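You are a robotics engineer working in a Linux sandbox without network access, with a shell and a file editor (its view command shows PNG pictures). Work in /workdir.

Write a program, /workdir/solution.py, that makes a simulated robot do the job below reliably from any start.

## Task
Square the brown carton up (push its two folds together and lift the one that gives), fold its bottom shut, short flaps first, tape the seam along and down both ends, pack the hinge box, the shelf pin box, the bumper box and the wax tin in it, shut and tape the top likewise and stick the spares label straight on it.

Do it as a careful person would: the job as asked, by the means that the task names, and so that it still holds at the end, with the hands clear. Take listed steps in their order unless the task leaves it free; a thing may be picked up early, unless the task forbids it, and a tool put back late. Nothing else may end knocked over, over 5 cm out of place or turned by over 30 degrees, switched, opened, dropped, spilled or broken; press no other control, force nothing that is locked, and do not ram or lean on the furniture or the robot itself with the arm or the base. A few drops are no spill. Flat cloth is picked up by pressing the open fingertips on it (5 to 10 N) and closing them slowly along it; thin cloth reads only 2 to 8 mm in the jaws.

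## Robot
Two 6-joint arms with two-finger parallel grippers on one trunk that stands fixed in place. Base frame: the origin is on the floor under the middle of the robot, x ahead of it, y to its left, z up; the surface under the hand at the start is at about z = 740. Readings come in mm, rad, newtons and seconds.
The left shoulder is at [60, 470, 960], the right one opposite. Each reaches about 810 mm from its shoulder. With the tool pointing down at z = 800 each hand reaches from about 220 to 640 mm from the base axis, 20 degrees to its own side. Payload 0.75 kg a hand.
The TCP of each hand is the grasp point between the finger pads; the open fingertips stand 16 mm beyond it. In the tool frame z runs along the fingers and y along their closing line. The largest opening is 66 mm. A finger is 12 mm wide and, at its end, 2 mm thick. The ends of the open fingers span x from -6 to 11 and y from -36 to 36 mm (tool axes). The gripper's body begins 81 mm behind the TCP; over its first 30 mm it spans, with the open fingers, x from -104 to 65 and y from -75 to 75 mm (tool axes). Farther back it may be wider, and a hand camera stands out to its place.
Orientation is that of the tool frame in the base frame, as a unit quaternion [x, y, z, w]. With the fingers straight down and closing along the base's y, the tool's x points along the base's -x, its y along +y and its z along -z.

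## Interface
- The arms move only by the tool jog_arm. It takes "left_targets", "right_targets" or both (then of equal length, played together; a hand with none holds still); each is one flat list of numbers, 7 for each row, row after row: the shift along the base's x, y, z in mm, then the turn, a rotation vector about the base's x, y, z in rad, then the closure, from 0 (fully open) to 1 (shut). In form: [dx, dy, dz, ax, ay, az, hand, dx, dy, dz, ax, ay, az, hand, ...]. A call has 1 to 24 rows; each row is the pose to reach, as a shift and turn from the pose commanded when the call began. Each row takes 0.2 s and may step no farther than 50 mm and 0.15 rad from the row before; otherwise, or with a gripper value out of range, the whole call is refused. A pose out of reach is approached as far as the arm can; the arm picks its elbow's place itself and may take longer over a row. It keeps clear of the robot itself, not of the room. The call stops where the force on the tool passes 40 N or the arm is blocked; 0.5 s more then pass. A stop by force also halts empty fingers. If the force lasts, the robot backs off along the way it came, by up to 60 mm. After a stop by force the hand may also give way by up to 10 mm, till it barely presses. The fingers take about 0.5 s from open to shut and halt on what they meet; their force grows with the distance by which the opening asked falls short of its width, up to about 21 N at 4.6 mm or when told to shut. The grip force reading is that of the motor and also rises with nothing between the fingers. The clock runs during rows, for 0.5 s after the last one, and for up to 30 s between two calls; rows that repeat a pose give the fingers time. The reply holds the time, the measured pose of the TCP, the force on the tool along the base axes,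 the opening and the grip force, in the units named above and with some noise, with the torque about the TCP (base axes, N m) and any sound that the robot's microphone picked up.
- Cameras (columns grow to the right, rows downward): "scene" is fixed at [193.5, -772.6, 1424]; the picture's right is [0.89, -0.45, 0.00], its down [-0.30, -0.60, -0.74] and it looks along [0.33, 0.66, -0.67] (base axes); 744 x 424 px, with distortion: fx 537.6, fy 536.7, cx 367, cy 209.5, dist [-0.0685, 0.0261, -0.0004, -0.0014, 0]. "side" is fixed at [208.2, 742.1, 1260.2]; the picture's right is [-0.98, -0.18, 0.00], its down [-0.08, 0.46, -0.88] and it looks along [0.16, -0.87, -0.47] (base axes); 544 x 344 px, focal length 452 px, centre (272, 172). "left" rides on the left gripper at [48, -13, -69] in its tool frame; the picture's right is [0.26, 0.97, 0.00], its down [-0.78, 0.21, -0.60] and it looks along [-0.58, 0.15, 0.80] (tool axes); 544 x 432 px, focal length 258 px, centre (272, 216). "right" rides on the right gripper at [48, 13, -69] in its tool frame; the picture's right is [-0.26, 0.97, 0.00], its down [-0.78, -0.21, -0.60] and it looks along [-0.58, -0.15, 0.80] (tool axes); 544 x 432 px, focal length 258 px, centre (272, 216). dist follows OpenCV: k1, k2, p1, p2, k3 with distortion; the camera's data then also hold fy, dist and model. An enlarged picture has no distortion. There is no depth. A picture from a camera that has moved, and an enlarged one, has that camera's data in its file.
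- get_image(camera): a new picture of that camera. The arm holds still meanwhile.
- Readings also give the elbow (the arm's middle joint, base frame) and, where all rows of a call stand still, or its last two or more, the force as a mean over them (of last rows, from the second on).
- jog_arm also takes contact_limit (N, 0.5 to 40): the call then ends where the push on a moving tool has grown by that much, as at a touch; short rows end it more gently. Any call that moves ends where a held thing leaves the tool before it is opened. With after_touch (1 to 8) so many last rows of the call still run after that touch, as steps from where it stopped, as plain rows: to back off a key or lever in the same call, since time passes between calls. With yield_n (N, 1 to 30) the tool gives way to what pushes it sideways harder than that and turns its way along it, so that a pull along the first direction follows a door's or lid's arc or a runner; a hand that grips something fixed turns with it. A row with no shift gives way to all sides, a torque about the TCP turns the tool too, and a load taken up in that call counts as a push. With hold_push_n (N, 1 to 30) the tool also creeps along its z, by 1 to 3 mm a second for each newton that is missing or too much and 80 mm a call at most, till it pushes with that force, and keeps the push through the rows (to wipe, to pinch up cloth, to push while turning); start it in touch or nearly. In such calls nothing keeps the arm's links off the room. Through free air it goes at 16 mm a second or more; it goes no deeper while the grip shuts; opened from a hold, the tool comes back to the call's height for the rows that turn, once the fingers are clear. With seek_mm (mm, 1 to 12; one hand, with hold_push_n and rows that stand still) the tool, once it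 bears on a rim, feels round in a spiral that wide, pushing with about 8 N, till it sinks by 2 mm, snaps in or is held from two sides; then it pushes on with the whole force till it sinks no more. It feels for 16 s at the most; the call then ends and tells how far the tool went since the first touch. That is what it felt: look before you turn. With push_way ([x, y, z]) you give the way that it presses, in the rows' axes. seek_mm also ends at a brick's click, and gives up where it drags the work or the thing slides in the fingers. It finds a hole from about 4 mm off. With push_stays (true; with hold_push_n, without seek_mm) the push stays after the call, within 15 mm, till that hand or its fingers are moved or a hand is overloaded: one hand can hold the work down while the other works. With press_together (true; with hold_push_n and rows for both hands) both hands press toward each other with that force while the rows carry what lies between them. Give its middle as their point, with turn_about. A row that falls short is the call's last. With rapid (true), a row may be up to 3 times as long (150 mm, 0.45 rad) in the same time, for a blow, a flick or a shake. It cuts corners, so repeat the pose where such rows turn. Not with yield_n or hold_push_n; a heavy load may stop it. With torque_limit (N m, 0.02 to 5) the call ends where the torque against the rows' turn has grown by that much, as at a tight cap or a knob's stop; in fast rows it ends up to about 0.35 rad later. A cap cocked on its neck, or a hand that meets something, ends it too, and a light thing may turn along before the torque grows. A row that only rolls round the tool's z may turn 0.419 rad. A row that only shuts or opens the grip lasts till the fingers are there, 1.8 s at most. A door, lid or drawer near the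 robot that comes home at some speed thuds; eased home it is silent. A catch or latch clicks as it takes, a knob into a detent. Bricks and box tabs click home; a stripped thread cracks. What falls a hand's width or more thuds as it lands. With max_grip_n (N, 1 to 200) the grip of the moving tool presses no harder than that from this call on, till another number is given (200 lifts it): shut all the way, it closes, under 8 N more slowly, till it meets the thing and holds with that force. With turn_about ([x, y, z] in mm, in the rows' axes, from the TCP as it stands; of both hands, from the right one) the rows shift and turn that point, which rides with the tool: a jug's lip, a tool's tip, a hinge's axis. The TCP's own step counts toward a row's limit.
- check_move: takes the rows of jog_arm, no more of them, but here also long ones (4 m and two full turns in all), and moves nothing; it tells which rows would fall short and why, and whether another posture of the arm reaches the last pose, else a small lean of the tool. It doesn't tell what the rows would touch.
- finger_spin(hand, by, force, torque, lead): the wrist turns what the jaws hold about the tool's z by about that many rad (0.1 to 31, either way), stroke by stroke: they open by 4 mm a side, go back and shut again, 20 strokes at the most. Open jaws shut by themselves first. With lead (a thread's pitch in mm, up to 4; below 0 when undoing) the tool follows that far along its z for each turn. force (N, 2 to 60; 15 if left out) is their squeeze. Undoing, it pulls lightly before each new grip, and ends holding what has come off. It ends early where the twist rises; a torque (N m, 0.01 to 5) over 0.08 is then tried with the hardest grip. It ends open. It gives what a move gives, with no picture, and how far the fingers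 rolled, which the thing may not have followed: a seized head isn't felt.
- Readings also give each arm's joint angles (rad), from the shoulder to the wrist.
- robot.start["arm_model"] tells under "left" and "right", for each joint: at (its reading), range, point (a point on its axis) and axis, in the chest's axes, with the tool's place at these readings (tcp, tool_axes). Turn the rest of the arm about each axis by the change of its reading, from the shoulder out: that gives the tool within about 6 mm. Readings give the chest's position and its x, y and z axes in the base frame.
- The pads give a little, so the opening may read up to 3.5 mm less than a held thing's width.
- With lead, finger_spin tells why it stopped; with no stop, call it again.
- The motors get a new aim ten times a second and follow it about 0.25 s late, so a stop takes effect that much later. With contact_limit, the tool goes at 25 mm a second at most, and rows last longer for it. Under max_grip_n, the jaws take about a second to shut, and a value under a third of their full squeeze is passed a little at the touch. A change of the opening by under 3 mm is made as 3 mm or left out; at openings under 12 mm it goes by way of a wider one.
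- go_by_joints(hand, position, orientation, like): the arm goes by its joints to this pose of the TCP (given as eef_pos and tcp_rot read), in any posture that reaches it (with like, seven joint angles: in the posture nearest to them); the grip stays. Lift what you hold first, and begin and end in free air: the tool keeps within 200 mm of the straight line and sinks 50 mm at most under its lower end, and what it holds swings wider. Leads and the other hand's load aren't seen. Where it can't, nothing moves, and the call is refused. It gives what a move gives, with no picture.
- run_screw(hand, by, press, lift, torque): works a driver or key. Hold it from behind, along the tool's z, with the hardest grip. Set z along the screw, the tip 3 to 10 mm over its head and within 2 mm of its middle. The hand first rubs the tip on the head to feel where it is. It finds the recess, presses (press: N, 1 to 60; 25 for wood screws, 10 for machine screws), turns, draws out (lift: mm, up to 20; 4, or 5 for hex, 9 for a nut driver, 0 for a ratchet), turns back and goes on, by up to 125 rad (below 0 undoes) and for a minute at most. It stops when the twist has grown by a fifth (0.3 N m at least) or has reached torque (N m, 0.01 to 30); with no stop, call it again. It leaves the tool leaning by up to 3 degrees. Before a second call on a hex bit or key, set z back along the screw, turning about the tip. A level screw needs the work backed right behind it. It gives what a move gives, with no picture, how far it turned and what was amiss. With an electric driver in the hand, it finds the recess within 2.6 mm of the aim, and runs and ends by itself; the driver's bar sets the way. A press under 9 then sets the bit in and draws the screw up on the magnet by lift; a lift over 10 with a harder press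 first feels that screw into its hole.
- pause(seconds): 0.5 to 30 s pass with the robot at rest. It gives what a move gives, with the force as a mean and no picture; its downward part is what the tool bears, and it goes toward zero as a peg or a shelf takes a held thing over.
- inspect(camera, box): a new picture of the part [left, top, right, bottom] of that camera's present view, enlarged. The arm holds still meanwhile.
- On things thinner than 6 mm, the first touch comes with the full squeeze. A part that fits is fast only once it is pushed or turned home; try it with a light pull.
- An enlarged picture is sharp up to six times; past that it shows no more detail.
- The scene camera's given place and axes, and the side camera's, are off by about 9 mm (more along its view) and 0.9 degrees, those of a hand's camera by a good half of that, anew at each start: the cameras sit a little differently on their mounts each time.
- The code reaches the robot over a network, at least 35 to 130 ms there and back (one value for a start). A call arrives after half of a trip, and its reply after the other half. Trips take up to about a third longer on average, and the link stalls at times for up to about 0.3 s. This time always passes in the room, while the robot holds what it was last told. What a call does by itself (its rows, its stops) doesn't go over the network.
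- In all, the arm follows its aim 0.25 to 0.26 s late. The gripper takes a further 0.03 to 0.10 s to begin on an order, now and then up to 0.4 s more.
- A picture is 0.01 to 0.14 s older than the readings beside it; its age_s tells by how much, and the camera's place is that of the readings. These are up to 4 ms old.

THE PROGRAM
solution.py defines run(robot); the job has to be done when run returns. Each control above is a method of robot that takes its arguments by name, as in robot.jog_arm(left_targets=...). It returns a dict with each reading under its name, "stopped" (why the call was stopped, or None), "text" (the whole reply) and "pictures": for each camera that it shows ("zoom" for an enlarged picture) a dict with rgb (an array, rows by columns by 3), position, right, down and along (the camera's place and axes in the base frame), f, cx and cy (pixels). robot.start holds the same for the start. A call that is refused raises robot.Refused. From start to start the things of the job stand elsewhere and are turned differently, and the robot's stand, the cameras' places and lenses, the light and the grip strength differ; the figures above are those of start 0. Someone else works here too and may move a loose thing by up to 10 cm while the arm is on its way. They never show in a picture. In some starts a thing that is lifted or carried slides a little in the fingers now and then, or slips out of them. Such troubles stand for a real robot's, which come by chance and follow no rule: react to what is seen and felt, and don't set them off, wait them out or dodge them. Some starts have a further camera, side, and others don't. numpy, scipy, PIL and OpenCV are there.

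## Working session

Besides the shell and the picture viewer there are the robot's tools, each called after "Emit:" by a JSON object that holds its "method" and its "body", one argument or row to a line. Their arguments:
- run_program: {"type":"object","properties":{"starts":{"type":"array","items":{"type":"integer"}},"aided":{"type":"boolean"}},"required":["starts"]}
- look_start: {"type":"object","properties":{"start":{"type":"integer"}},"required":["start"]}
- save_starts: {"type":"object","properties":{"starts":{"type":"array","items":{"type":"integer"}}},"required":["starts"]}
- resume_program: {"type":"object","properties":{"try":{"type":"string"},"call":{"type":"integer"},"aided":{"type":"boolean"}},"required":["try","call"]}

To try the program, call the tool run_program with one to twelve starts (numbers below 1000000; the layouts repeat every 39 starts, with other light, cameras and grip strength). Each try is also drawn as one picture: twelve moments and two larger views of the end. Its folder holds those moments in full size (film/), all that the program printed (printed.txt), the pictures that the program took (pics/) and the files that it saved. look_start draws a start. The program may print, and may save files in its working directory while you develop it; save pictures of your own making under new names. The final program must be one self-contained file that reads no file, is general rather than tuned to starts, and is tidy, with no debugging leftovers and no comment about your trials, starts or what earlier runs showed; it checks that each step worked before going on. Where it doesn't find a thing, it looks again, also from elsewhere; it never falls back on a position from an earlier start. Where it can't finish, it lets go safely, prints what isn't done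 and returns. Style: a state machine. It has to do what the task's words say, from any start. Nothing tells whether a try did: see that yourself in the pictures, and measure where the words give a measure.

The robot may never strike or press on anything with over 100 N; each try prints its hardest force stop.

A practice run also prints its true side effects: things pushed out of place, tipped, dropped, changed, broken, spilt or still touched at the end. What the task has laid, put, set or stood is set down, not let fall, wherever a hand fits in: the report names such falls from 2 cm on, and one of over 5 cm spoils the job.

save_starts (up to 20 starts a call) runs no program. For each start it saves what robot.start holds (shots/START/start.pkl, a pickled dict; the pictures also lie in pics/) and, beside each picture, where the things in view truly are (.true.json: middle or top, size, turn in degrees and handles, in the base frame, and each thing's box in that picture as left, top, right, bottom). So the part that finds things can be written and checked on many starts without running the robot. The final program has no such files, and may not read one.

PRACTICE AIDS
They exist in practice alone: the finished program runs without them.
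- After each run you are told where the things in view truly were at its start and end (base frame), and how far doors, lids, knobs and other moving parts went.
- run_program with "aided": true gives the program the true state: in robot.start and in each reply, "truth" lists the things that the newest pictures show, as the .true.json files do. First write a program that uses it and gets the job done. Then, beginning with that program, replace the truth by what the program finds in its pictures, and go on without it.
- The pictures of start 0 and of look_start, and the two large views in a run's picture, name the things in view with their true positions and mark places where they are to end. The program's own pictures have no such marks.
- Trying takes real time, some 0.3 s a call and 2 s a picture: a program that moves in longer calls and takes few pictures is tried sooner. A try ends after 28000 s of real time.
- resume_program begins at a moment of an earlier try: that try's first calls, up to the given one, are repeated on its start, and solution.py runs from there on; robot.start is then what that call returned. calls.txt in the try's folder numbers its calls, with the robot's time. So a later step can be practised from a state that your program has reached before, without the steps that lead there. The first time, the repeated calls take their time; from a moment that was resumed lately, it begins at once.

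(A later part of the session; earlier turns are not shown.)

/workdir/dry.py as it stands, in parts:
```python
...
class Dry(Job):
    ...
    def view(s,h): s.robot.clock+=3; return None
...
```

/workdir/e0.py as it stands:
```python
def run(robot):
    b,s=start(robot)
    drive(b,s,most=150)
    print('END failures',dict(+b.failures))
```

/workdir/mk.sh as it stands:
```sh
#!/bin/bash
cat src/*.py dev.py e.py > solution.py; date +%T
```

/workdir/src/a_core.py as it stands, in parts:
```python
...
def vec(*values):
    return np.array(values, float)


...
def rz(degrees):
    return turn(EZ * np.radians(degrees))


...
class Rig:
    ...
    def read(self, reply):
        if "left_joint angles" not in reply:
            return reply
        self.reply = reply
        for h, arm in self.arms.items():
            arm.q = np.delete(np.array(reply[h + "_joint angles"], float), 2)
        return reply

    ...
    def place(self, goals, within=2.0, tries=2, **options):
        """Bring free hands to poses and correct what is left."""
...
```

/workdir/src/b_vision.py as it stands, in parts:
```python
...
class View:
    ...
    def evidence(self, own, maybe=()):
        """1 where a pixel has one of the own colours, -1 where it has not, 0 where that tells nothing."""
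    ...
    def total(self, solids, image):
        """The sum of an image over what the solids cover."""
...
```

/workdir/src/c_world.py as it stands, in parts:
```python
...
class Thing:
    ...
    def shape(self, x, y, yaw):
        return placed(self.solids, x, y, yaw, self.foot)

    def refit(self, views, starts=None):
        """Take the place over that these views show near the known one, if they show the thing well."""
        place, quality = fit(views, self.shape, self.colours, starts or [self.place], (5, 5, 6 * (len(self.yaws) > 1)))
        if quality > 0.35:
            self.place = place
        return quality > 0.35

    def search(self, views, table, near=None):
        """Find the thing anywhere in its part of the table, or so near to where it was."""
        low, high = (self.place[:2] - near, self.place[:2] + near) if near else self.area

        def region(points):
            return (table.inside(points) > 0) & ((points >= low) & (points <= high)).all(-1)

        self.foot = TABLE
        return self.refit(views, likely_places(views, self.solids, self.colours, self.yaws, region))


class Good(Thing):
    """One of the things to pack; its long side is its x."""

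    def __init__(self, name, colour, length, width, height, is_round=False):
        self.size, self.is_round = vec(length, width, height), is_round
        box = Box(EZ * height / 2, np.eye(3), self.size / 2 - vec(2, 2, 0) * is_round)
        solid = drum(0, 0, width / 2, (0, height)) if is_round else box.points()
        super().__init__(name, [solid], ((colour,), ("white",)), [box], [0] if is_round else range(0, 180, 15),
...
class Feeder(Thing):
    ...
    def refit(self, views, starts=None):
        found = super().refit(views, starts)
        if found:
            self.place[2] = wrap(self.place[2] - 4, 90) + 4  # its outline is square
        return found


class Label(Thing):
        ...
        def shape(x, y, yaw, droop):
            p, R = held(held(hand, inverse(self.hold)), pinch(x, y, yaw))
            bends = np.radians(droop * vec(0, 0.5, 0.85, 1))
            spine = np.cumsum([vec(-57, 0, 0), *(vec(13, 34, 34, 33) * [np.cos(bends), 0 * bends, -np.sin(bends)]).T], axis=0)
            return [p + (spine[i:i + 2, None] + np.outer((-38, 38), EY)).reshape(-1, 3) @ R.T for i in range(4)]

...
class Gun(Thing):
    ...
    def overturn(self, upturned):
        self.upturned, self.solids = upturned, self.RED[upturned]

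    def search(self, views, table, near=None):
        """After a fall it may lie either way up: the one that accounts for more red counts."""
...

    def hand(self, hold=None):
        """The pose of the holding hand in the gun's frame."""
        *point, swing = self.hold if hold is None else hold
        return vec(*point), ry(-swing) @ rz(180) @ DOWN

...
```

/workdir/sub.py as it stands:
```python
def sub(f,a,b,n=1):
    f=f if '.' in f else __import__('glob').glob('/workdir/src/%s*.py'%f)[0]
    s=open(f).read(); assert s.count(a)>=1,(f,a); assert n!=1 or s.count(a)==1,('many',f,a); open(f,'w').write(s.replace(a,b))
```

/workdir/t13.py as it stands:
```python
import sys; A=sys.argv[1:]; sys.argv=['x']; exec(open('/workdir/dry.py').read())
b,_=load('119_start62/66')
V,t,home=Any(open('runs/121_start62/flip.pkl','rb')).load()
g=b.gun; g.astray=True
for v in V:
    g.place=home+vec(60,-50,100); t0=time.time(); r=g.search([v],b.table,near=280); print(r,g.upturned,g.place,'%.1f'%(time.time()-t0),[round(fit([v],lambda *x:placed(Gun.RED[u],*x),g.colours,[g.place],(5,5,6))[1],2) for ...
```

```bash
cd /workdir; cat > p.py <<'E'
exec(open('/workdir/sub.py').read())
import re
s=open('src/c_world.py').read()
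a=s.index('    def search(self, views, table, near=None):\n        """After a fall'); b=s.index('    def hand(self, hold=None)')
s=s[:a]+'''    def search(self, views, table, near=None):
        """After a fall it may lie either way up and either way round its handle: what accounts for the most red counts."""
        if not self.astray:
            return super().search(views, table, near)
        known, found = self.place, [(0, self.place, self.upturned)]
        for upturned in (False, True):
            self.place = known
            self.overturn(upturned)
            if super().search(views, table, near):
                for start in (self.place, self.place + rz(self.place[2]) @ vec(-180, -36, 180)):
                    self.refit(views, [start])
                    red = sum(view.total(self.shape(*self.place), view.evidence(*self.colours)) for view in views)
                    found.append((red, self.place, upturned))
        red, self.place, upturned = max(found, key=lambda item: item[0])
        self.overturn(upturned)
        return red > 0

'''+s[b:]
open('src/c_world.py','w').write(s)
E
python3 p.py; python3 t13.py; cat src/g_close.py src/j_label.py
```

```text
True True [ 439.4 -518.8   12.6] 0.6 [np.float64(-0.1), np.float64(0.81)]
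True True [ 440.4 -519.8   11.5] 0.6 [np.float64(0.24), np.float64(0.8)]
True True [ 440.6 -519.2   11.5] 0.6 [np.float64(0.05), np.float64(0.82)]
True True [ 439.7 -521.4  371.9] 0.6 [np.float64(0.24), np.float64(0.85)]
True True [ 437.9 -519.5   11.5] 0.6 [np.float64(-0.4), np.float64(0.71)]
True True [ 435.4 -518.8   14. ] 0.6 [np.float64(-0.05), np.float64(0.82)]


# ------------------------------------------------------ folding the flaps shut

class Folding(Erecting):
    """The states that move the flaps of the end that is up."""

    def short_flap(self, hand, angle, slant, off=0):
        """The hand's pose as it bends its short flap to an angle, and the way that it pushes."""
        axes, cos, sin = self.carton.pose()[1], np.cos(np.radians(angle)), np.sin(np.radians(angle))
        side = SIDE[hand] * axes[:, 1]
        out = cos * side + sin * EZ
        tip = self.carton.point(0, SIDE[hand] * 122, 46) + 50 * (cos * EZ - sin * side) + (3 + off) * out
        R = lean(side, np.interp(angle, (0, 90, 150), (slant, 35, 16)))
        return tip_at(tip, R, np.interp(angle, (20, 60), (-6, 10))), -out

    def short_angle(self, hand):
        """How far the hand's fingertips have bent their short flap."""
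        (p, R), (centre, axes) = self.pose(hand), self.carton.pose()
        _, y, z = (p + R @ vec(10, 0, 16) - centre) @ axes
        return np.degrees(np.arctan2(122 - SIDE[hand] * y, z - 46)) + 3

    def fold_short(self):
        """Bend both short flaps so far in that they spring back to level."""
        wanted = 150 + 4 * self.failures["fold_long"]

        def ways(slant, angles=range(0, 160, 26)):
            return {h: [shifted(self.short_flap(h, 0, slant, 40)[0], 60 * EZ), self.short_flap(h, 0, slant, 14)[0],
                        *(self.short_flap(h, a, slant)[0] for a in angles)] for h in HANDS}

        def bend(start, end):
            steps = {h: [self.short_flap(h, a, slant) for a in np.linspace(start[h], end[h], 12)] for h in HANDS}
            self.move({h: [pose for pose, _ in steps[h][1:]] for h in HANDS}, 12,
                      {h: [3.5 * (end[h] > start[h]) * way for _, way in steps[h]] for h in HANDS})

        slant, postures = self.choose((50, 42, 58, 35), ways, self.obstacles(self.carton), 0.85)
        self.travel(postures, 0.85)
        self.place({h: way[1] for h, way in ways(slant).items()}, 3)
        ends = dict.fromkeys(HANDS, wanted + 3)
        bend(dict.fromkeys(HANDS, 0), ends)
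        if min(map(self.short_angle, HANDS)) < wanted:
            starts, ends = ends, {h: ends[h] + np.clip(wanted + 2 - self.short_angle(h), 0.1, 15) for h in HANDS}
            bend(starts, ends)
        reached = min(map(self.short_angle, HANDS))
        self.wait(10)
        bend(ends, dict.fromkeys(HANDS, 60))
        self.move({h: [shifted(self.arms[h].aim, SIDE[h] * 50 * EY + 70 * EZ)] for h in HANDS})
        if reached < wanted - 8:
            raise Failure("a short flap does not go in far enough")
        self.carton.short = vec(90, 90)
        return self.assess

    def long_flap(self, hand, angle, style, off=0):
        """The hand's pose as it bends its long flap to an angle, and the force that this takes."""
        far, slant, skew = style
        axes, t = self.carton.pose()[1], np.radians(angle)
        cos, sin, side = np.cos(t), np.sin(t), (1 if hand == far else -1) * axes[:, 0]
        reach, skew = np.interp(angle, (0, 60, 90), (74, 70, 62)), np.radians(np.interp(angle, (0, 45, 90), (skew, 20, 8)))
        if angle < 0:  # under the edge of a flap that leans out
            x, z = 94 - 85 * sin + off, 39.5 + 85 * cos
        else:
            x, z = 87 - reach * sin + (2 + off + 5 * cos) * cos, 50.5 + reach * cos + (2 + off) * sin
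        R = lean(np.sin(skew) * side + SIDE[hand] * np.cos(skew) * axes[:, 1], slant)
        force = np.interp(angle, (0, 60, 90), (3, 4, 9)) * (-cos * side - sin * EZ)
        return tip_at(self.carton.point(0, 0, z) + x * side, R, np.interp(angle, (20, 60), (3, 10))), force

    def flare(self):
        """Bend both long flaps out, so that a hand finds room in the mouth."""
        carton = self.carton
        angles = np.linspace(0, 85, 12)

        def at(h, style, angle, off=0, up=0):
            far, slant, y = style
            axes, cos, sin = carton.pose()[1], np.cos(np.radians(angle)), np.sin(np.radians(angle))
            side = (1 if h == far else -1) * axes[:, 0]
            inward = sin * EZ - cos * side
            tip = carton.point(0, SIDE[h] * y, 50.5 + up) + 87 * side + 68 * (sin * side + cos * EZ) + (2 + off + 6 * cos) * inward
            return tip_at(tip, lean(SIDE[h] * axes[:, 1], slant), np.interp(angle, (20, 60), (3, 10))), -3 * inward

        def ways(style):
            return {h: [at(h, style, 0, 14, 60)[0], at(h, style, 0, 14)[0], *(at(h, style, a)[0] for a in angles[::2]),
                        at(h, style, 85)[0]] for h in HANDS}

        styles = [(far, slant, y) for y in (10, 35) for slant in (35, 45, 25) for far in (RIGHT, LEFT)]
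        style, postures = self.choose(styles, ways, [*self.obstacles(carton), *carton.boxes()[6:]], 0.85)
        self.travel(postures, 0.85)
        self.place({h: way[1] for h, way in ways(style).items()}, 3)
        self.move({h: [at(h, style, a)[0] for a in angles] for h in HANDS}, 12,
                  {h: [ZERO, *(at(h, style, a)[1] for a in angles)] for h in HANDS})
        self.wait(10)
        self.move({h: [*(at(h, style, a)[0] for a in (70, 55, 40)), at(h, style, 35, 15, 60)[0]] for h in HANDS}, 15, free=False)
        carton.long = vec(-50, -50)
        return self.assess

    def on_seam(self, hand, x, y, z=0, roll=0, finger=0):
        """The hand's pose with its fingertips on the shut flaps; rolled, with only the one at this y of the tool."""
        axes = self.carton.pose()[1]
        return tip_at(self.carton.point(x, y, 52.5 + z), axes @ ry(roll) @ lean(SIDE[hand] * EY, 55), 10, finger)

    def fold_long(self):
        """Fold both long flaps down, and leave the left hand astride the seam."""
        first = min(self.carton.long.min() - 12, 0) if self.carton.long.min() < -8 else 0
        angles = np.linspace(first, 90, int((90 - first) / 7.5) + 1)

        def ways(style):
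            return {h: [shifted(self.long_flap(h, first, style, 20)[0], 60 * EZ), self.long_flap(h, first, style, 12)[0],
                        *(self.long_flap(h, a, style)[0] for a in (*angles[::3], 90))] for h in HANDS}

        styles = [(far, slant, skew) for skew in (28, 15) for slant in (55, 63, 45) for far in (RIGHT, LEFT)]
        style, postures = self.choose(styles, ways, self.obstacles(self.carton), 0.85)
        self.travel(postures, 0.85)
        self.place({h: way[1] for h, way in ways(style).items()}, 3)
        for part in (angles[angles < 48], angles[angles > 40]):
            steps = {h: [self.long_flap(h, a, style) for a in part] for h in HANDS}
            self.move({h: [pose for pose, _ in steps[h][1:]] for h in HANDS}, 12, {h: [force for _, force in steps[h]] for h in HANDS})
            if max(apart(self.pose(h), self.arms[h].aim)[0] for h in HANDS) > 24:
                self.move({h: [self.long_flap(h, a, style, 12)[0] for a in (min(part[-1] - 40, 45), 0)] for h in HANDS}, 12, free=False)
                self.carton.short = vec(75, 75)
                raise Failure("the long flaps jam")
        side = 1 if style[0] == RIGHT else -1
        self.move({LEFT: [self.on_seam(LEFT, -28 * side, 55, 0, -12 * side, -5 * side)], RIGHT: [self.on_seam(RIGHT, 28 * side, -30)]},
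                  12, {LEFT: -9 * EZ, RIGHT: -10 * EZ})
        for opening in (28, 46, 66):  # one finger keeps its flap down while the other passes over the seam
            self.arms[LEFT].grip = closure(opening)
            self.move({LEFT: [self.on_seam(LEFT, -33 * side, 55, 0, -12 * side, -opening / 2 * side)]}, 10, {LEFT: -9 * EZ})
        self.move({LEFT: [self.on_seam(LEFT, 0, 55)]}, 8, {LEFT: [-9 * EZ, -18 * EZ]})
        self.lift_off({RIGHT: [25 * EZ, vec(0, -100, 110)]}, 25)
        self.carton.long, self.carton.credit[:], self.tape[:] = vec(90, 90), 0, False
        return self.check_seam


# ------------------------------------------------------------------- labelling

class Labelling(Packing):
    """The states that stick the label on a long flap, with its long side along the seam."""

    SPOTS = (50, 30, 70, 10, 90)  # how far past the middle of the flap the label's far end may lie

    def label_laid(self, spot, angle=0, up=0):
        """The label's pose on the carton, tipped up on its far end."""
        sense = 1 if self.carton.across else -1
        end = held(self.carton.pose(), (vec(-43, sense * spot, 52.5 + up), rz(90 * sense)))
        return held(end, (ry(angle) @ vec(-57, 0, 0), ry(angle)))

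    def laying(self, hold, spot):
        """The left hand's way down with the label, which droops, so that its far end touches first, and off it.

        The jaws are pitched so far that the lower finger clears the carton."""
        tip, axes = hold[0] + hold[1] @ vec(3.5, 0, 16), self.label_laid(spot)[1] @ ry(18 / max(hold[1][0, 2], 0.7)) @ hold[1]
        down = [tip_at(held(self.label_laid(spot, angle, up), (tip, axes))[0], axes, 3.5)
                for angle, up in ((36, 60), (36, 18), (36, 3), (25, 3), (12, 3), (0, 3))]
        back = -unit(axes[:, 2] * (1, 1, 0))
        return [*down, shifted(down[-1], 30 * back + 6 * EZ), shifted(down[-1], 120 * back + 80 * EZ)]

    def hover(self):
        """Hold the label over the first spot that the hand reaches well; returns the rest of the way."""
        ways = {spot: self.laying(self.label.hold, spot) for spot in self.SPOTS}
        marks = {spot: self.rate(LEFT, way, [TRUNK], start=self.arms[LEFT].q)[0] for spot, way in ways.items()}
        self.label.spot = max(ways, key=lambda spot: min(marks[spot], 0.8))
        self.place({LEFT: ways[self.label.spot][0]})
        return ways[self.label.spot][1:]

    def fetch_label(self):
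        """Pinch the label by the end that stands out, and peel it off the feeder. A carton that is in the way is turned first."""
        label, feeder = self.label, self.feeder
        self.make_way(LEFT)
        views = self.look(feeder.pose()[0] + 75 * EZ, 230, {LEFT: itertools.product((150, 120, 180), (30, 40, 50))})
        if not feeder.refit(views):
            self.find(feeder)
            return self.fetch_label
        expected = feeder.place + rz(feeder.place[2]) @ vec(-26, 0, 0)
        if not label.refit(views, [expected]) or np.abs(label.place - expected).max() > 15:
            raise Failure("the label is not on its feeder")

        def hold(skew, flip, slant=90):
            """A hand that comes from the side takes the label by its corner. Once shut, the jaws lie in its plane."""
            side = np.sin(np.radians(-skew))
            return tip_at(vec(-44 - 3 * side, 24 * side, -1), lean(rz(skew) @ -EX, slant) @ rz(90 * flip), 3.5)

        def way(option):
            p, R = held(shifted(label.pose(), Label.HEIGHT * EZ), hold(*option))
            back, behind = label.pose()[1] @ -EX, -unit(R[:, 2] * (1, 1, 0))
            shifts = (45 * behind + 70 * EZ, 38 * behind + 6 * EZ, ZERO, 13 * back + 25 * EZ, 33 * back + 70 * EZ,
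                      30 * back + 30 * behind + 130 * EZ)
            return {LEFT: [(p + shift, R) for shift in shifts] + self.laying(hold(*option[:2]), 90 if self.carton.across else 10)[:2]}

        def can_lay(option):
            return any(self.rate(LEFT, self.laying(hold(*option[:2]), spot), [TRUNK])[0] > 0.4 for spot in self.SPOTS)

        options = filter(can_lay, itertools.product(range(-30 * self.carton.across, -76, -15), (1, -1), (72, 66)))
        try:
            option, postures = self.choose(options, way, [*self.obstacles(feeder), feeder.boxes()[0]], 0.55,
                                           -0.1 if self.carton.across else 0.5)
        except Failure:
            if self.carton.across:
                raise
            return self.spin
        _, before, grasp, *away, high, _ = way(option)[LEFT]
        self.travel(postures, 0.55)
        self.place({LEFT: before})
        self.place({LEFT: grasp}, 1.5, step=15)
        if apart(self.pose(LEFT), grasp)[0] > 6:
            self.move({LEFT: [before]}, 15)
            raise Failure("the fingers do not get round the label")
        self.grip({LEFT: 1})
        label.hold = hold(*option[:2])
        self.move({LEFT: away[:1]}, 6)
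        self.move({LEFT: away[1:]}, 12)
        self.move({LEFT: [high]}, 25)
        return self.stick_label

    def stick_label(self):
        """Lay the label down from its far end, let go of it, and dab it on."""
        label = self.label

        def dab(x, tilt, up=0):
            p, R = self.label_laid(label.spot)
            return tip_at(p + R @ vec(x, 0, up), lean(R[:, 0], tilt))

        def press(x):
            self.move({RIGHT: [dab(x, tilt, 9), dab(x, tilt), dab(x, tilt)]}, 7, {RIGHT: np.outer((0, 0, -2, -6), EZ)})

        self.hover()
        views = self.look(self.label_laid(label.spot, 36, 60)[0], 260, {RIGHT: itertools.product((-90, -110, -70), (30, 38, 46))})
        if not label.refit_hold(views, self.pose(LEFT)):
            label.hold = None
            raise Failure("the label is not in the grip")
        above, *down, off, away = self.hover()
        self.place({LEFT: above})
        tilt, postures = self.choose((30, 20, 10, 0), lambda tilt: {RIGHT: [shifted(dab(42, tilt, 110), -88 * EY), dab(42, tilt, 9), dab(-48, tilt)]},
                                     self.obstacles(self.carton))
        self.travel(postures, 0.3)
        self.move({LEFT: down}, 6, free=False)
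        self.place({RIGHT: dab(42, tilt, 15)})
        press(42)
        press(15)
        self.arms[LEFT].grip = 0.85
        self.move({LEFT: [shifted(down[-1], 3 * EZ), shifted(down[-1], 4 * EZ), off]}, 5, free=False)
        label.hold, label.stuck = None, True
        self.move({LEFT: [away]})
        for x in (-10, -30, -48):
            self.move({RIGHT: [shifted(self.arms[RIGHT].aim, 9 * EZ)]}, 9, free=False)
            press(x)
        self.move({RIGHT: [dab(-48, tilt, 30), shifted(dab(-48, tilt, 110), -140 * EY)]})
        return self.assess

    def label_skew(self):
        """How far the label on the carton is turned from the seam."""
        label, (p, R) = self.label, self.label_laid(self.label.spot)
        label.foot = p[2] - Label.HEIGHT
        if not label.refit(self.look(p, 280, {RIGHT: itertools.product((-90, -120), (20, 30))}), [(*p[:2], heading(R[:, 0]))]):
            raise Failure("the label does not show on the carton")
        return wrap(label.place[2] - heading(R[:, 0]), 180)
```

```bash
cd /workdir; python3 dry.py 1,7,17,31 -q | cut -c1-150; cp e0.py e.py; ./mk.sh; rm -rf bak/src_123; cp -r src bak/src_123
```

```text
===== 1
     flat [ 361. -284.   -0.] move [0. 0. 0.] station [ 350. -150.]
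     square 0.97 (-10, 30, 1, (0, 25))
     square 0.96 (-10, 30, 1, (0, 25))
     pack shelf pin box 0.94 [0.48, 0.32, 0.48, 0.32, 0.49] pitch 30
The carton is packed, taped and labelled; the label is 0 degrees off the seam.
===== 7
     flat [ 399. -187.    9.] move [0. 0. 0.] station [ 379. -150.]
     square 0.90 (-10, 0, 1, (0, 25))
     square 0.87 (-10, 0, 1, (0, 25))
     pack shelf pin box 0.95 [0.5, 0.31, 0.5, 0.31, 0.48] pitch 17
The carton is packed, taped and labelled; the label is 0 degrees off the seam.
===== 17
     flat [ 387. -220.  -23.] move [ 0. 15. 15.] station [ 350. -150.]
     square 0.97 (-10, 0, 1, (0, 25))
     square 0.96 (-10, 0, 1, (0, 25))
     pack shelf pin box 0.96 [0.5, 0.31, 0.5, 0.31, 0.48] pitch 0
The carton is packed, taped and labelled; the label is 0 degrees off the seam.
===== 31
     flat [ 485. -316.   -3.] move [-60.  30.   0.] station [ 350. -150.]
     square 0.91 (-25, 60, 1, (20, 25))
     square 0.83 (-25, 60, 1, (20, 25))
     pack shelf pin box 0.96 [0.5, 0.31, 0.5, 0.31, 0.48] pitch 0
The carton is packed, taped and labelled; the label is 0 degrees off the seam.
20:02:47
```

Emit:
{"method": "run_program", "body": {
  "starts": [74,75,76,77,78,80,82,88,91,97,99,101],
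  "aided": true
}}

```text
start 74: the program ran to its end; ended at 1329 s after 693 calls; force stops 0; side effects: none; picture: runs/123_start74/film.png
truly, at the start (base frame, mm): brown carton middle [343.0, -147.0, 742.0], turned -86.0 degrees; hinge box middle [420.0, 186.0, 760.0], turned 86.0 degrees; brown carton inside top [299.0, -151.0, 828.0], turned -86.0 degrees; shelf pin box middle [595.0, 198.0, 755.0], turned -92.0 degrees; bumper box middle [289.0, 108.0, 752.0], turned -106.0 degrees; wax tin middle [371.0, 49.0, 757.0], turned -9.0 degrees; spares label middle [611.0, 71.0, 815.0], turned -92.0 degrees; brown carton left wall middle [341.0, -112.0, 749.0], turned to 2.0 degrees (shut 90.0, open 0.0); brown carton left bottom flap middle [251.0, -119.0, 749.0], turned to 0.0 degrees (shut 90.0, open 0.0); brown carton front bottom flap middle [250.0, -154.0, 742.0], turned to 0.0 degrees (shut 90.0, open 0.0); brown carton left top flap middle [430.0, -105.0, 749.0], turned to 0.0 degrees (shut 90.0, open 0.0); brown carton back wall middle [357.0, -317.0, 752.0], turned to 178.0 degrees (shut 90.0, open 0.0); brown carton front top flap middle [437.0, -140.0, 742.0], turned to 0.0 degrees (shut 90.0, open 0.0); brown carton back bottom flap middle [263.0, -324.0, 752.0], turned to 0.0 degrees (shut 90.0, open 0.0); brown carton back top flap middle [450.0, -309.0, 752.0], turned to 0.0 degrees (shut 90.0, open 0.0); brown carton right wall middle [359.0, -352.0, 745.0], turned to 2.0 degrees (shut 90.0, open 0.0)
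truly, at the end (base frame, mm): brown carton middle [433.0, -157.0, 792.0], turned -88.0 degrees; hinge box middle [332.0, -156.0, 763.0], turned -178.0 degrees; brown carton inside top [347.0, -159.0, 748.0], turned -88.0 degrees; shelf pin box middle [366.0, -154.0, 798.0], turned -178.0 degrees; bumper box middle [367.0, -156.0, 826.0], turned -178.0 degrees; wax tin middle [299.0, -157.0, 800.0], turned 173.0 degrees; spares label middle [306.0, -149.0, 845.0], turned -179.0 degrees; red tape gun middle [420.0, -566.0, 769.0], turned -2.0 degrees; brown carton right top flap middle [350.0, -235.0, 837.0], turned to 92.5 degrees (shut 90.0, open 0.0); brown carton right wall middle [350.0, -278.0, 792.0], turned to 92.1 degrees (shut 90.0, open 0.0); brown carton front top flap middle [390.0, -158.0, 843.0], turned to 90.3 degrees (shut 90.0, open 0.0); brown carton back top flap middle [303.0, -154.0, 843.0], turned to 90.3 degrees (shut 90.0, open 0.0); packing tape roll middle [410.0, -743.0, 764.0], turned 90.0 degrees
truly, parts that move: brown carton left wall turns from 90 (shut) to 0 (open) degrees: 2 at the start, 2 to 135 on the way, 92.1 at the end; brown carton left bottom flap turns from 90 (shut) to 0 (open) degrees: 0 at the start, 0 to 153 on the way, 89.7 at the end; brown carton front bottom flap turns from 90 (shut) to 0 (open) degrees: 0 at the start, 0 to 90.4 on the way, 90 at the end; brown carton left top flap turns from 90 (shut) to 0 (open) degrees: 0 at the start, 0 to 150.9 on the way, 91.7 at the end; brown carton back wall turns from 90 (shut) to 0 (open) degrees: 178 at the start, 45 to 178 on the way, 87.9 at the end; brown carton front top flap turns from 90 (shut) to 0 (open) degrees: 0 at the start, -81.7 to 90.3 on the way, 90.3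 at the end; brown carton back bottom flap turns from 90 (shut) to 0 (open) degrees: 0 at the start, -2 to 90.4 on the way, 90 at the end; brown carton back top flap turns from 90 (shut) to 0 (open) degrees: 0 at the start, -79.9 to 90.3 on the way, 90.3 at the end

start 75: the program ran to its end; ended at 1332 s after 678 calls; force stops 0; side effects: none; picture: runs/123_start75/film.png
truly, at the start (base frame, mm): brown carton middle [472.0, -105.0, 742.0], turned -96.0 degrees; hinge box middle [338.0, 55.0, 760.0], turned -3.0 degrees; brown carton inside top [427.0, -100.0, 828.0], turned -96.0 degrees; shelf pin box middle [366.0, 287.0, 755.0], turned 90.0 degrees; bumper box middle [527.0, 289.0, 752.0], turned 26.0 degrees; wax tin middle [449.0, 143.0, 757.0], turned -68.0 degrees; spares label middle [612.0, 136.0, 815.0], turned -63.0 degrees; brown carton left bottom flap middle [386.0, -60.0, 749.0], turned to 0.0 degrees (shut 90.0, open 0.0); brown carton front bottom flap middle [378.0, -95.0, 742.0], turned to 0.0 degrees (shut 90.0, open 0.0); brown carton left wall middle [475.0, -70.0, 749.0], turned to 2.0 degrees (shut 90.0, open 0.0); brown carton back bottom flap middle [360.0, -264.0, 752.0], turned to 0.0 degrees (shut 90.0, open 0.0); brown carton right bottom flap middle [361.0, -299.0, 745.0], turned to -0.0 degrees (shut 90.0, open 0.0); brown carton back wall middle [454.0, -273.0, 752.0], turned to 178.0 degrees (shut 90.0, open 0.0); brown carton left top flap middle [565.0, -79.0, 749.0], turned to 0.0 degrees (shut 90.0, open 0.0); brown carton front top flap middle [565.0, -114.0, 742.0], turned to 0.0 degrees (shut 90.0, open 0.0); brown carton right wall middle [450.0, -309.0, 745.0], turned to 2.0 degrees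 (shut 90.0, open 0.0)
truly, at the end (base frame, mm): brown carton middle [427.0, -162.0, 792.0], turned -89.0 degrees; hinge box middle [326.0, -162.0, 763.0], turned -180.0 degrees; brown carton inside top [340.0, -163.0, 748.0], turned -89.0 degrees; shelf pin box middle [361.0, -161.0, 798.0], turned -179.0 degrees; bumper box middle [360.0, -159.0, 826.0], turned -179.0 degrees; wax tin middle [289.0, -161.0, 800.0], turned 114.0 degrees; spares label middle [299.0, -153.0, 845.0], turned -180.0 degrees; brown carton right top flap middle [343.0, -239.0, 837.0], turned to 92.6 degrees (shut 90.0, open 0.0); red tape gun middle [467.0, -527.0, 769.0], turned 2.0 degrees; brown carton right wall middle [342.0, -282.0, 792.0], turned to 92.0 degrees (shut 90.0, open 0.0); brown carton front top flap middle [384.0, -162.0, 843.0], turned to 90.3 degrees (shut 90.0, open 0.0); packing tape roll middle [410.0, -693.0, 764.0], turned 90.0 degrees; brown carton back top flap middle [297.0, -157.0, 843.0], turned to 90.3 degrees (shut 90.0, open 0.0); brown carton right bottom flap middle [343.0, -239.0, 745.0], turned to 89.7 degrees (shut 90.0, open 0.0)
truly, parts that move: brown carton left bottom flap turns from 90 (shut) to 0 (open) degrees: 0 at the start, 0 to 151.8 on the way, 89.7 at the end; brown carton front bottom flap turns from 90 (shut) to 0 (open) degrees: 0 at the start, 0 to 90.3 on the way, 90 at the end; brown carton left wall turns from 90 (shut) to 0 (open) degrees: 2 at the start, 2 to 135 on the way, 92 at the end; brown carton back bottom flap turns from 90 (shut) to 0 (open) degrees: 0 at the start, 0 to 90.3 on the way, 90 at the end; brown carton right bottom flap turns from 90 (shut) to 0 (open) degrees: -0 at the start, -0 to 152.3 on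 the way, 89.7 at the end; brown carton back wall turns from 90 (shut) to 0 (open) degrees: 178 at the start, 45 to 178 on the way, 88 at the end; brown carton left top flap turns from 90 (shut) to 0 (open) degrees: 0 at the start, 0 to 152 on the way, 92.5 at the end; brown carton front top flap turns from 90 (shut) to 0 (open) degrees: 0 at the start, -83.9 to 90.4 on the way, 90.3 at the end

start 76: the program ran to its end; ended at 1379 s after 680 calls; force stops 0; side effects: none; picture: runs/123_start76/film.png
truly, at the start (base frame, mm): brown carton middle [389.0, -163.0, 742.0], turned -74.0 degrees; hinge box middle [395.0, 38.0, 760.0], turned 8.0 degrees; brown carton inside top [346.0, -176.0, 828.0], turned -74.0 degrees; shelf pin box middle [496.0, 252.0, 755.0], turned 64.0 degrees; bumper box middle [376.0, 273.0, 752.0], turned 58.0 degrees; wax tin middle [336.0, 144.0, 757.0], turned -144.0 degrees; spares label middle [594.0, 147.0, 815.0], turned -82.0 degrees; brown carton left wall middle [379.0, -129.0, 749.0], turned to 2.0 degrees (shut 90.0, open 0.0); brown carton left top flap middle [465.0, -104.0, 749.0], turned to 0.0 degrees (shut 90.0, open 0.0); brown carton left bottom flap middle [293.0, -155.0, 749.0], turned to 0.0 degrees (shut 90.0, open 0.0); brown carton front top flap middle [479.0, -136.0, 742.0], turned to 0.0 degrees (shut 90.0, open 0.0); brown carton front bottom flap middle [299.0, -190.0, 742.0], turned to 0.0 degrees (shut 90.0, open 0.0); brown carton back wall middle [437.0, -326.0, 752.0], turned to 178.0 degrees (shut 90.0, open 0.0); brown carton back top flap middle [527.0, -299.0, 752.0], turned to 0.0 degrees (shut 90.0, open 0.0); brown carton back bottom flap middle [347.0, -352.0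, 752.0], turned to 0.0 degrees (shut 90.0, open 0.0); label feeder middle [620.0, 150.0, 777.0], turned -82.0 degrees
truly, at the end (base frame, mm): brown carton middle [466.0, -158.0, 792.0], turned -90.0 degrees; hinge box middle [364.0, -157.0, 763.0], turned 180.0 degrees; brown carton inside top [380.0, -158.0, 748.0], turned -90.0 degrees; shelf pin box middle [400.0, -156.0, 798.0], turned -179.0 degrees; bumper box middle [402.0, -156.0, 826.0], turned 180.0 degrees; wax tin middle [330.0, -157.0, 800.0], turned -26.0 degrees; spares label middle [338.0, -148.0, 845.0], turned 179.0 degrees; brown carton right top flap middle [380.0, -236.0, 837.0], turned to 92.8 degrees (shut 90.0, open 0.0); red tape gun middle [473.0, -514.0, 769.0], turned 2.0 degrees; brown carton right wall middle [379.0, -279.0, 792.0], turned to 90.6 degrees (shut 90.0, open 0.0); brown carton front top flap middle [423.0, -158.0, 843.0], turned to 90.3 degrees (shut 90.0, open 0.0); brown carton back top flap middle [336.0, -156.0, 843.0], turned to 90.4 degrees (shut 90.0, open 0.0)
truly, parts that move: brown carton left wall turns from 90 (shut) to 0 (open) degrees: 2 at the start, 2 to 135 on the way, 90.6 at the end; brown carton left top flap turns from 90 (shut) to 0 (open) degrees: 0 at the start, 0 to 151.2 on the way, 92 at the end; brown carton left bottom flap turns from 90 (shut) to 0 (open) degrees: 0 at the start, 0 to 153.4 on the way, 89.7 at the end; brown carton front top flap turns from 90 (shut) to 0 (open) degrees: 0 at the start, -84.8 to 90.4 on the way, 90.3 at the end; brown carton front bottom flap turns from 90 (shut) to 0 (open) degrees: 0 at the start, 0 to 90.4 on the way, 90 at the end; brown carton back wall turns from 90 (shut) to 0 (open) degrees: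 178 at the start, 45 to 178 on the way, 89.4 at the end; brown carton back top flap turns from 90 (shut) to 0 (open) degrees: 0 at the start, -80.8 to 90.4 on the way, 90.4 at the end; brown carton back bottom flap turns from 90 (shut) to 0 (open) degrees: 0 at the start, -2.4 to 90.4 on the way, 90 at the end

start 77: the program ran to its end; ended at 1322 s after 691 calls; force stops 0; side effects: none; picture: runs/123_start77/film.png
truly, at the start (base frame, mm): hinge box middle [467.0, 173.0, 760.0], turned -170.0 degrees; brown carton inside top [354.0, -129.0, 828.0], turned -91.0 degrees; shelf pin box middle [399.0, 297.0, 755.0], turned -64.0 degrees; bumper box middle [596.0, 274.0, 752.0], turned -139.0 degrees; wax tin middle [427.0, 43.0, 757.0], turned 96.0 degrees; spares label middle [594.0, 141.0, 815.0], turned -93.0 degrees; brown carton left bottom flap middle [309.0, -93.0, 749.0], turned to 0.0 degrees (shut 90.0, open 0.0); brown carton left wall middle [399.0, -94.0, 749.0], turned to 2.0 degrees (shut 90.0, open 0.0); brown carton front bottom flap middle [305.0, -128.0, 742.0], turned to 0.0 degrees (shut 90.0, open 0.0); brown carton left top flap middle [489.0, -95.0, 749.0], turned to 0.0 degrees (shut 90.0, open 0.0); brown carton front top flap middle [492.0, -130.0, 742.0], turned to 0.0 degrees (shut 90.0, open 0.0); brown carton back bottom flap middle [303.0, -298.0, 752.0], turned to 0.0 degrees (shut 90.0, open 0.0); brown carton back wall middle [397.0, -299.0, 752.0], turned to 178.0 degrees (shut 90.0, open 0.0); brown carton right bottom flap middle [307.0, -333.0, 745.0], turned to -0.0 degrees (shut 90.0, open 0.0); brown carton right wall middle [397.0, -334.0, 745.0], turned to 2.0 degrees (shut 90.0, open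 0.0); brown carton back top flap middle [491.0, -300.0, 752.0], turned to 0.0 degrees (shut 90.0, open 0.0)
truly, at the end (base frame, mm): brown carton middle [465.0, -155.0, 792.0], turned -88.0 degrees; hinge box middle [362.0, -156.0, 763.0], turned 2.0 degrees; brown carton inside top [378.0, -158.0, 748.0], turned -88.0 degrees; shelf pin box middle [402.0, -153.0, 798.0], turned -177.0 degrees; bumper box middle [400.0, -154.0, 826.0], turned 2.0 degrees; wax tin middle [330.0, -157.0, 800.0], turned -113.0 degrees; spares label middle [337.0, -148.0, 845.0], turned -178.0 degrees; brown carton right top flap middle [382.0, -234.0, 837.0], turned to 92.2 degrees (shut 90.0, open 0.0); brown carton right wall middle [382.0, -277.0, 792.0], turned to 91.6 degrees (shut 90.0, open 0.0); red tape gun middle [525.0, -545.0, 769.0], turned -1.0 degrees; brown carton front top flap middle [422.0, -156.0, 843.0], turned to 90.2 degrees (shut 90.0, open 0.0); brown carton back top flap middle [334.0, -154.0, 843.0], turned to 90.3 degrees (shut 90.0, open 0.0); packing tape roll middle [460.0, -693.0, 764.0], turned 90.0 degrees
truly, parts that move: brown carton left bottom flap turns from 90 (shut) to 0 (open) degrees: 0 at the start, 0 to 153.1 on the way, 89.7 at the end; brown carton left wall turns from 90 (shut) to 0 (open) degrees: 2 at the start, 2 to 135 on the way, 91.6 at the end; brown carton front bottom flap turns from 90 (shut) to 0 (open) degrees: 0 at the start, 0 to 90.4 on the way, 90 at the end; brown carton left top flap turns from 90 (shut) to 0 (open) degrees: 0 at the start, 0 to 152.1 on the way, 92.5 at the end; brown carton front top flap turns from 90 (shut) to 0 (open) degrees: 0 at the start, -80.2 to 90.4 on the way, 90.2 at the end;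 brown carton back bottom flap turns from 90 (shut) to 0 (open) degrees: 0 at the start, -1.6 to 90.4 on the way, 90 at the end; brown carton back wall turns from 90 (shut) to 0 (open) degrees: 178 at the start, 45 to 178 on the way, 88.4 at the end; brown carton right bottom flap turns from 90 (shut) to 0 (open) degrees: -0 at the start, -0 to 151.9 on the way, 89.7 at the end

start 78: the program ran to its end; ended at 1401 s after 706 calls; force stops 0; side effects: none; picture: runs/123_start78/film.png
truly, at the start (base frame, mm): brown carton middle [460.0, -98.0, 742.0], turned -90.0 degrees; hinge box middle [367.0, 90.0, 760.0], turned -70.0 degrees; brown carton inside top [415.0, -98.0, 828.0], turned -90.0 degrees; shelf pin box middle [328.0, 222.0, 755.0], turned 138.0 degrees; bumper box middle [453.0, 215.0, 752.0], turned 140.0 degrees; wax tin middle [465.0, 92.0, 757.0], turned -99.0 degrees; spares label middle [605.0, 142.0, 815.0], turned -90.0 degrees; brown carton front bottom flap middle [366.0, -98.0, 742.0], turned to 0.0 degrees (shut 90.0, open 0.0); brown carton left bottom flap middle [370.0, -63.0, 749.0], turned to 0.0 degrees (shut 90.0, open 0.0); brown carton back bottom flap middle [366.0, -268.0, 752.0], turned to 0.0 degrees (shut 90.0, open 0.0); brown carton left wall middle [460.0, -63.0, 749.0], turned to 2.0 degrees (shut 90.0, open 0.0); brown carton right bottom flap middle [370.0, -303.0, 745.0], turned to -0.0 degrees (shut 90.0, open 0.0); brown carton back wall middle [460.0, -268.0, 752.0], turned to 178.0 degrees (shut 90.0, open 0.0); brown carton right wall middle [460.0, -303.0, 745.0], turned to 2.0 degrees (shut 90.0, open 0.0); brown carton left top flap middle [550.0, -63.0, 749.0], turned to 0.0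 degrees (shut 90.0, open 0.0); brown carton front top flap middle [554.0, -98.0, 742.0], turned to 0.0 degrees (shut 90.0, open 0.0)
truly, at the end (base frame, mm): brown carton middle [466.0, -162.0, 792.0], turned -89.0 degrees; hinge box middle [367.0, -160.0, 763.0], turned 1.0 degrees; brown carton inside top [379.0, -163.0, 748.0], turned -89.0 degrees; shelf pin box middle [396.0, -163.0, 798.0], turned -179.0 degrees; bumper box middle [400.0, -160.0, 826.0], turned 1.0 degrees; wax tin middle [333.0, -158.0, 800.0], turned 81.0 degrees; spares label middle [336.0, -153.0, 845.0], turned 180.0 degrees; brown carton right top flap middle [381.0, -238.0, 837.0], turned to 92.8 degrees (shut 90.0, open 0.0); red tape gun middle [474.0, -528.0, 769.0], turned 10.0 degrees; brown carton right wall middle [380.0, -281.0, 792.0], turned to 92.0 degrees (shut 90.0, open 0.0); brown carton front top flap middle [423.0, -162.0, 843.0], turned to 90.2 degrees (shut 90.0, open 0.0); brown carton back top flap middle [336.0, -157.0, 843.0], turned to 90.3 degrees (shut 90.0, open 0.0); packing tape roll middle [460.0, -693.0, 764.0], turned 90.0 degrees; brown carton right bottom flap middle [381.0, -238.0, 745.0], turned to 89.7 degrees (shut 90.0, open 0.0)
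truly, parts that move: brown carton front bottom flap turns from 90 (shut) to 0 (open) degrees: 0 at the start, -0.2 to 90.3 on the way, 90 at the end; brown carton left bottom flap turns from 90 (shut) to 0 (open) degrees: 0 at the start, 0 to 153.1 on the way, 89.7 at the end; brown carton back bottom flap turns from 90 (shut) to 0 (open) degrees: 0 at the start, -0.4 to 90.4 on the way, 90 at the end; brown carton left wall turns from 90 (shut) to 0 (open) degrees: 2 at the start, 2 to 135 on the way, 92 at the end; brown carton right bottom flap turns from 90 (shut) to 0 (open) degrees: -0 at the start, -0 to 152.6 on the way, 89.7 at the end; brown carton back wall turns from 90 (shut) to 0 (open) degrees: 178 at the start, 45 to 178 on the way, 88 at the end; brown carton right wall turns from 90 (shut) to 0 (open) degrees: 2 at the start, 2 to 135 on the way, 92 at the end; brown carton left top flap turns from 90 (shut) to 0 (open) degrees: 0 at the start, 0 to 152.5 on the way, 92.8 at the end

start 80: the program ran to its end; ended at 1392 s after 741 calls; force stops 0; side effects: none; picture: runs/123_start80/film.png
truly, at the start (base frame, mm): brown carton middle [419.0, -139.0, 742.0], turned -77.0 degrees; hinge box middle [356.0, 101.0, 760.0], turned -36.0 degrees; brown carton inside top [376.0, -149.0, 828.0], turned -77.0 degrees; shelf pin box middle [408.0, 271.0, 755.0], turned -176.0 degrees; bumper box middle [515.0, 187.0, 752.0], turned 70.0 degrees; wax tin middle [481.0, 90.0, 757.0], turned 81.0 degrees; spares label middle [640.0, 169.0, 815.0], turned -120.0 degrees; brown carton left bottom flap middle [324.0, -124.0, 749.0], turned to 0.0 degrees (shut 90.0, open 0.0); brown carton front bottom flap middle [327.0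, -160.0, 742.0], turned to 0.0 degrees (shut 90.0, open 0.0); brown carton left wall middle [411.0, -105.0, 749.0], turned to 2.0 degrees (shut 90.0, open 0.0); brown carton back bottom flap middle [364.0, -325.0, 752.0], turned to 0.0 degrees (shut 90.0, open 0.0); brown carton left top flap middle [499.0, -85.0, 749.0], turned to 0.0 degrees (shut 90.0, open 0.0); brown carton back wall middle [456.0, -305.0, 752.0], turned to 178.0 degrees (shut 90.0, open 0.0); brown carton front top flap middle [511.0, -119.0, 742.0], turned to 0.0 degrees (shut 90.0, open 0.0); brown carton right bottom flap middle [376.0, -359.0, 745.0], turned to -0.0 degrees (shut 90.0, open 0.0); brown carton right wall middle [464.0, -339.0, 745.0], turned to 2.0 degrees (shut 90.0, open 0.0)
truly, at the end (base frame, mm): brown carton middle [468.0, -160.0, 792.0], turned -89.0 degrees; hinge box middle [367.0, -157.0, 763.0], turned -179.0 degrees; brown carton inside top [381.0, -161.0, 748.0], turned -89.0 degrees; shelf pin box middle [403.0, -159.0, 798.0], turned -179.0 degrees; bumper box middle [404.0, -158.0, 826.0], turned -179.0 degrees; wax tin middle [328.0, -161.0, 800.0], turned -97.0 degrees; spares label middle [335.0, -154.0, 845.0], turned -179.0 degrees; brown carton right top flap middle [383.0, -237.0, 838.0], turned to 91.4 degrees (shut 90.0, open 0.0); brown carton right wall middle [382.0, -280.0, 792.0], turned to 91.4 degrees (shut 90.0, open 0.0); red tape gun middle [503.0, -491.0, 769.0], turned -12.0 degrees; brown carton front top flap middle [424.0, -160.0, 843.0], turned to 90.3 degrees (shut 90.0, open 0.0); brown carton back top flap middle [337.0, -157.0, 843.0], turned to 90.4 degrees (shut 90.0, open 0.0); packing tape roll middle [460.0, -693.0,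 764.0], turned 90.0 degrees
truly, parts that move: brown carton left bottom flap turns from 90 (shut) to 0 (open) degrees: 0 at the start, 0 to 151.6 on the way, 89.7 at the end; brown carton front bottom flap turns from 90 (shut) to 0 (open) degrees: 0 at the start, 0 to 90.4 on the way, 90 at the end; brown carton left wall turns from 90 (shut) to 0 (open) degrees: 2 at the start, 2 to 135 on the way, 91.4 at the end; brown carton back bottom flap turns from 90 (shut) to 0 (open) degrees: 0 at the start, -2.4 to 90.4 on the way, 90 at the end; brown carton left top flap turns from 90 (shut) to 0 (open) degrees: 0 at the start, 0 to 152.4 on the way, 92.7 at the end; brown carton back wall turns from 90 (shut) to 0 (open) degrees: 178 at the start, 45 to 178 on the way, 88.6 at the end; brown carton front top flap turns from 90 (shut) to 0 (open) degrees: 0 at the start, -79.2 to 90.3 on the way, 90.3 at the end; brown carton right bottom flap turns from 90 (shut) to 0 (open) degrees: -0 at the start, -0 to 151.7 on the way, 89.7 at the end

start 82: the program ran to its end; ended at 1399 s after 710 calls; force stops 0; side effects: none; picture: runs/123_start82/film.png
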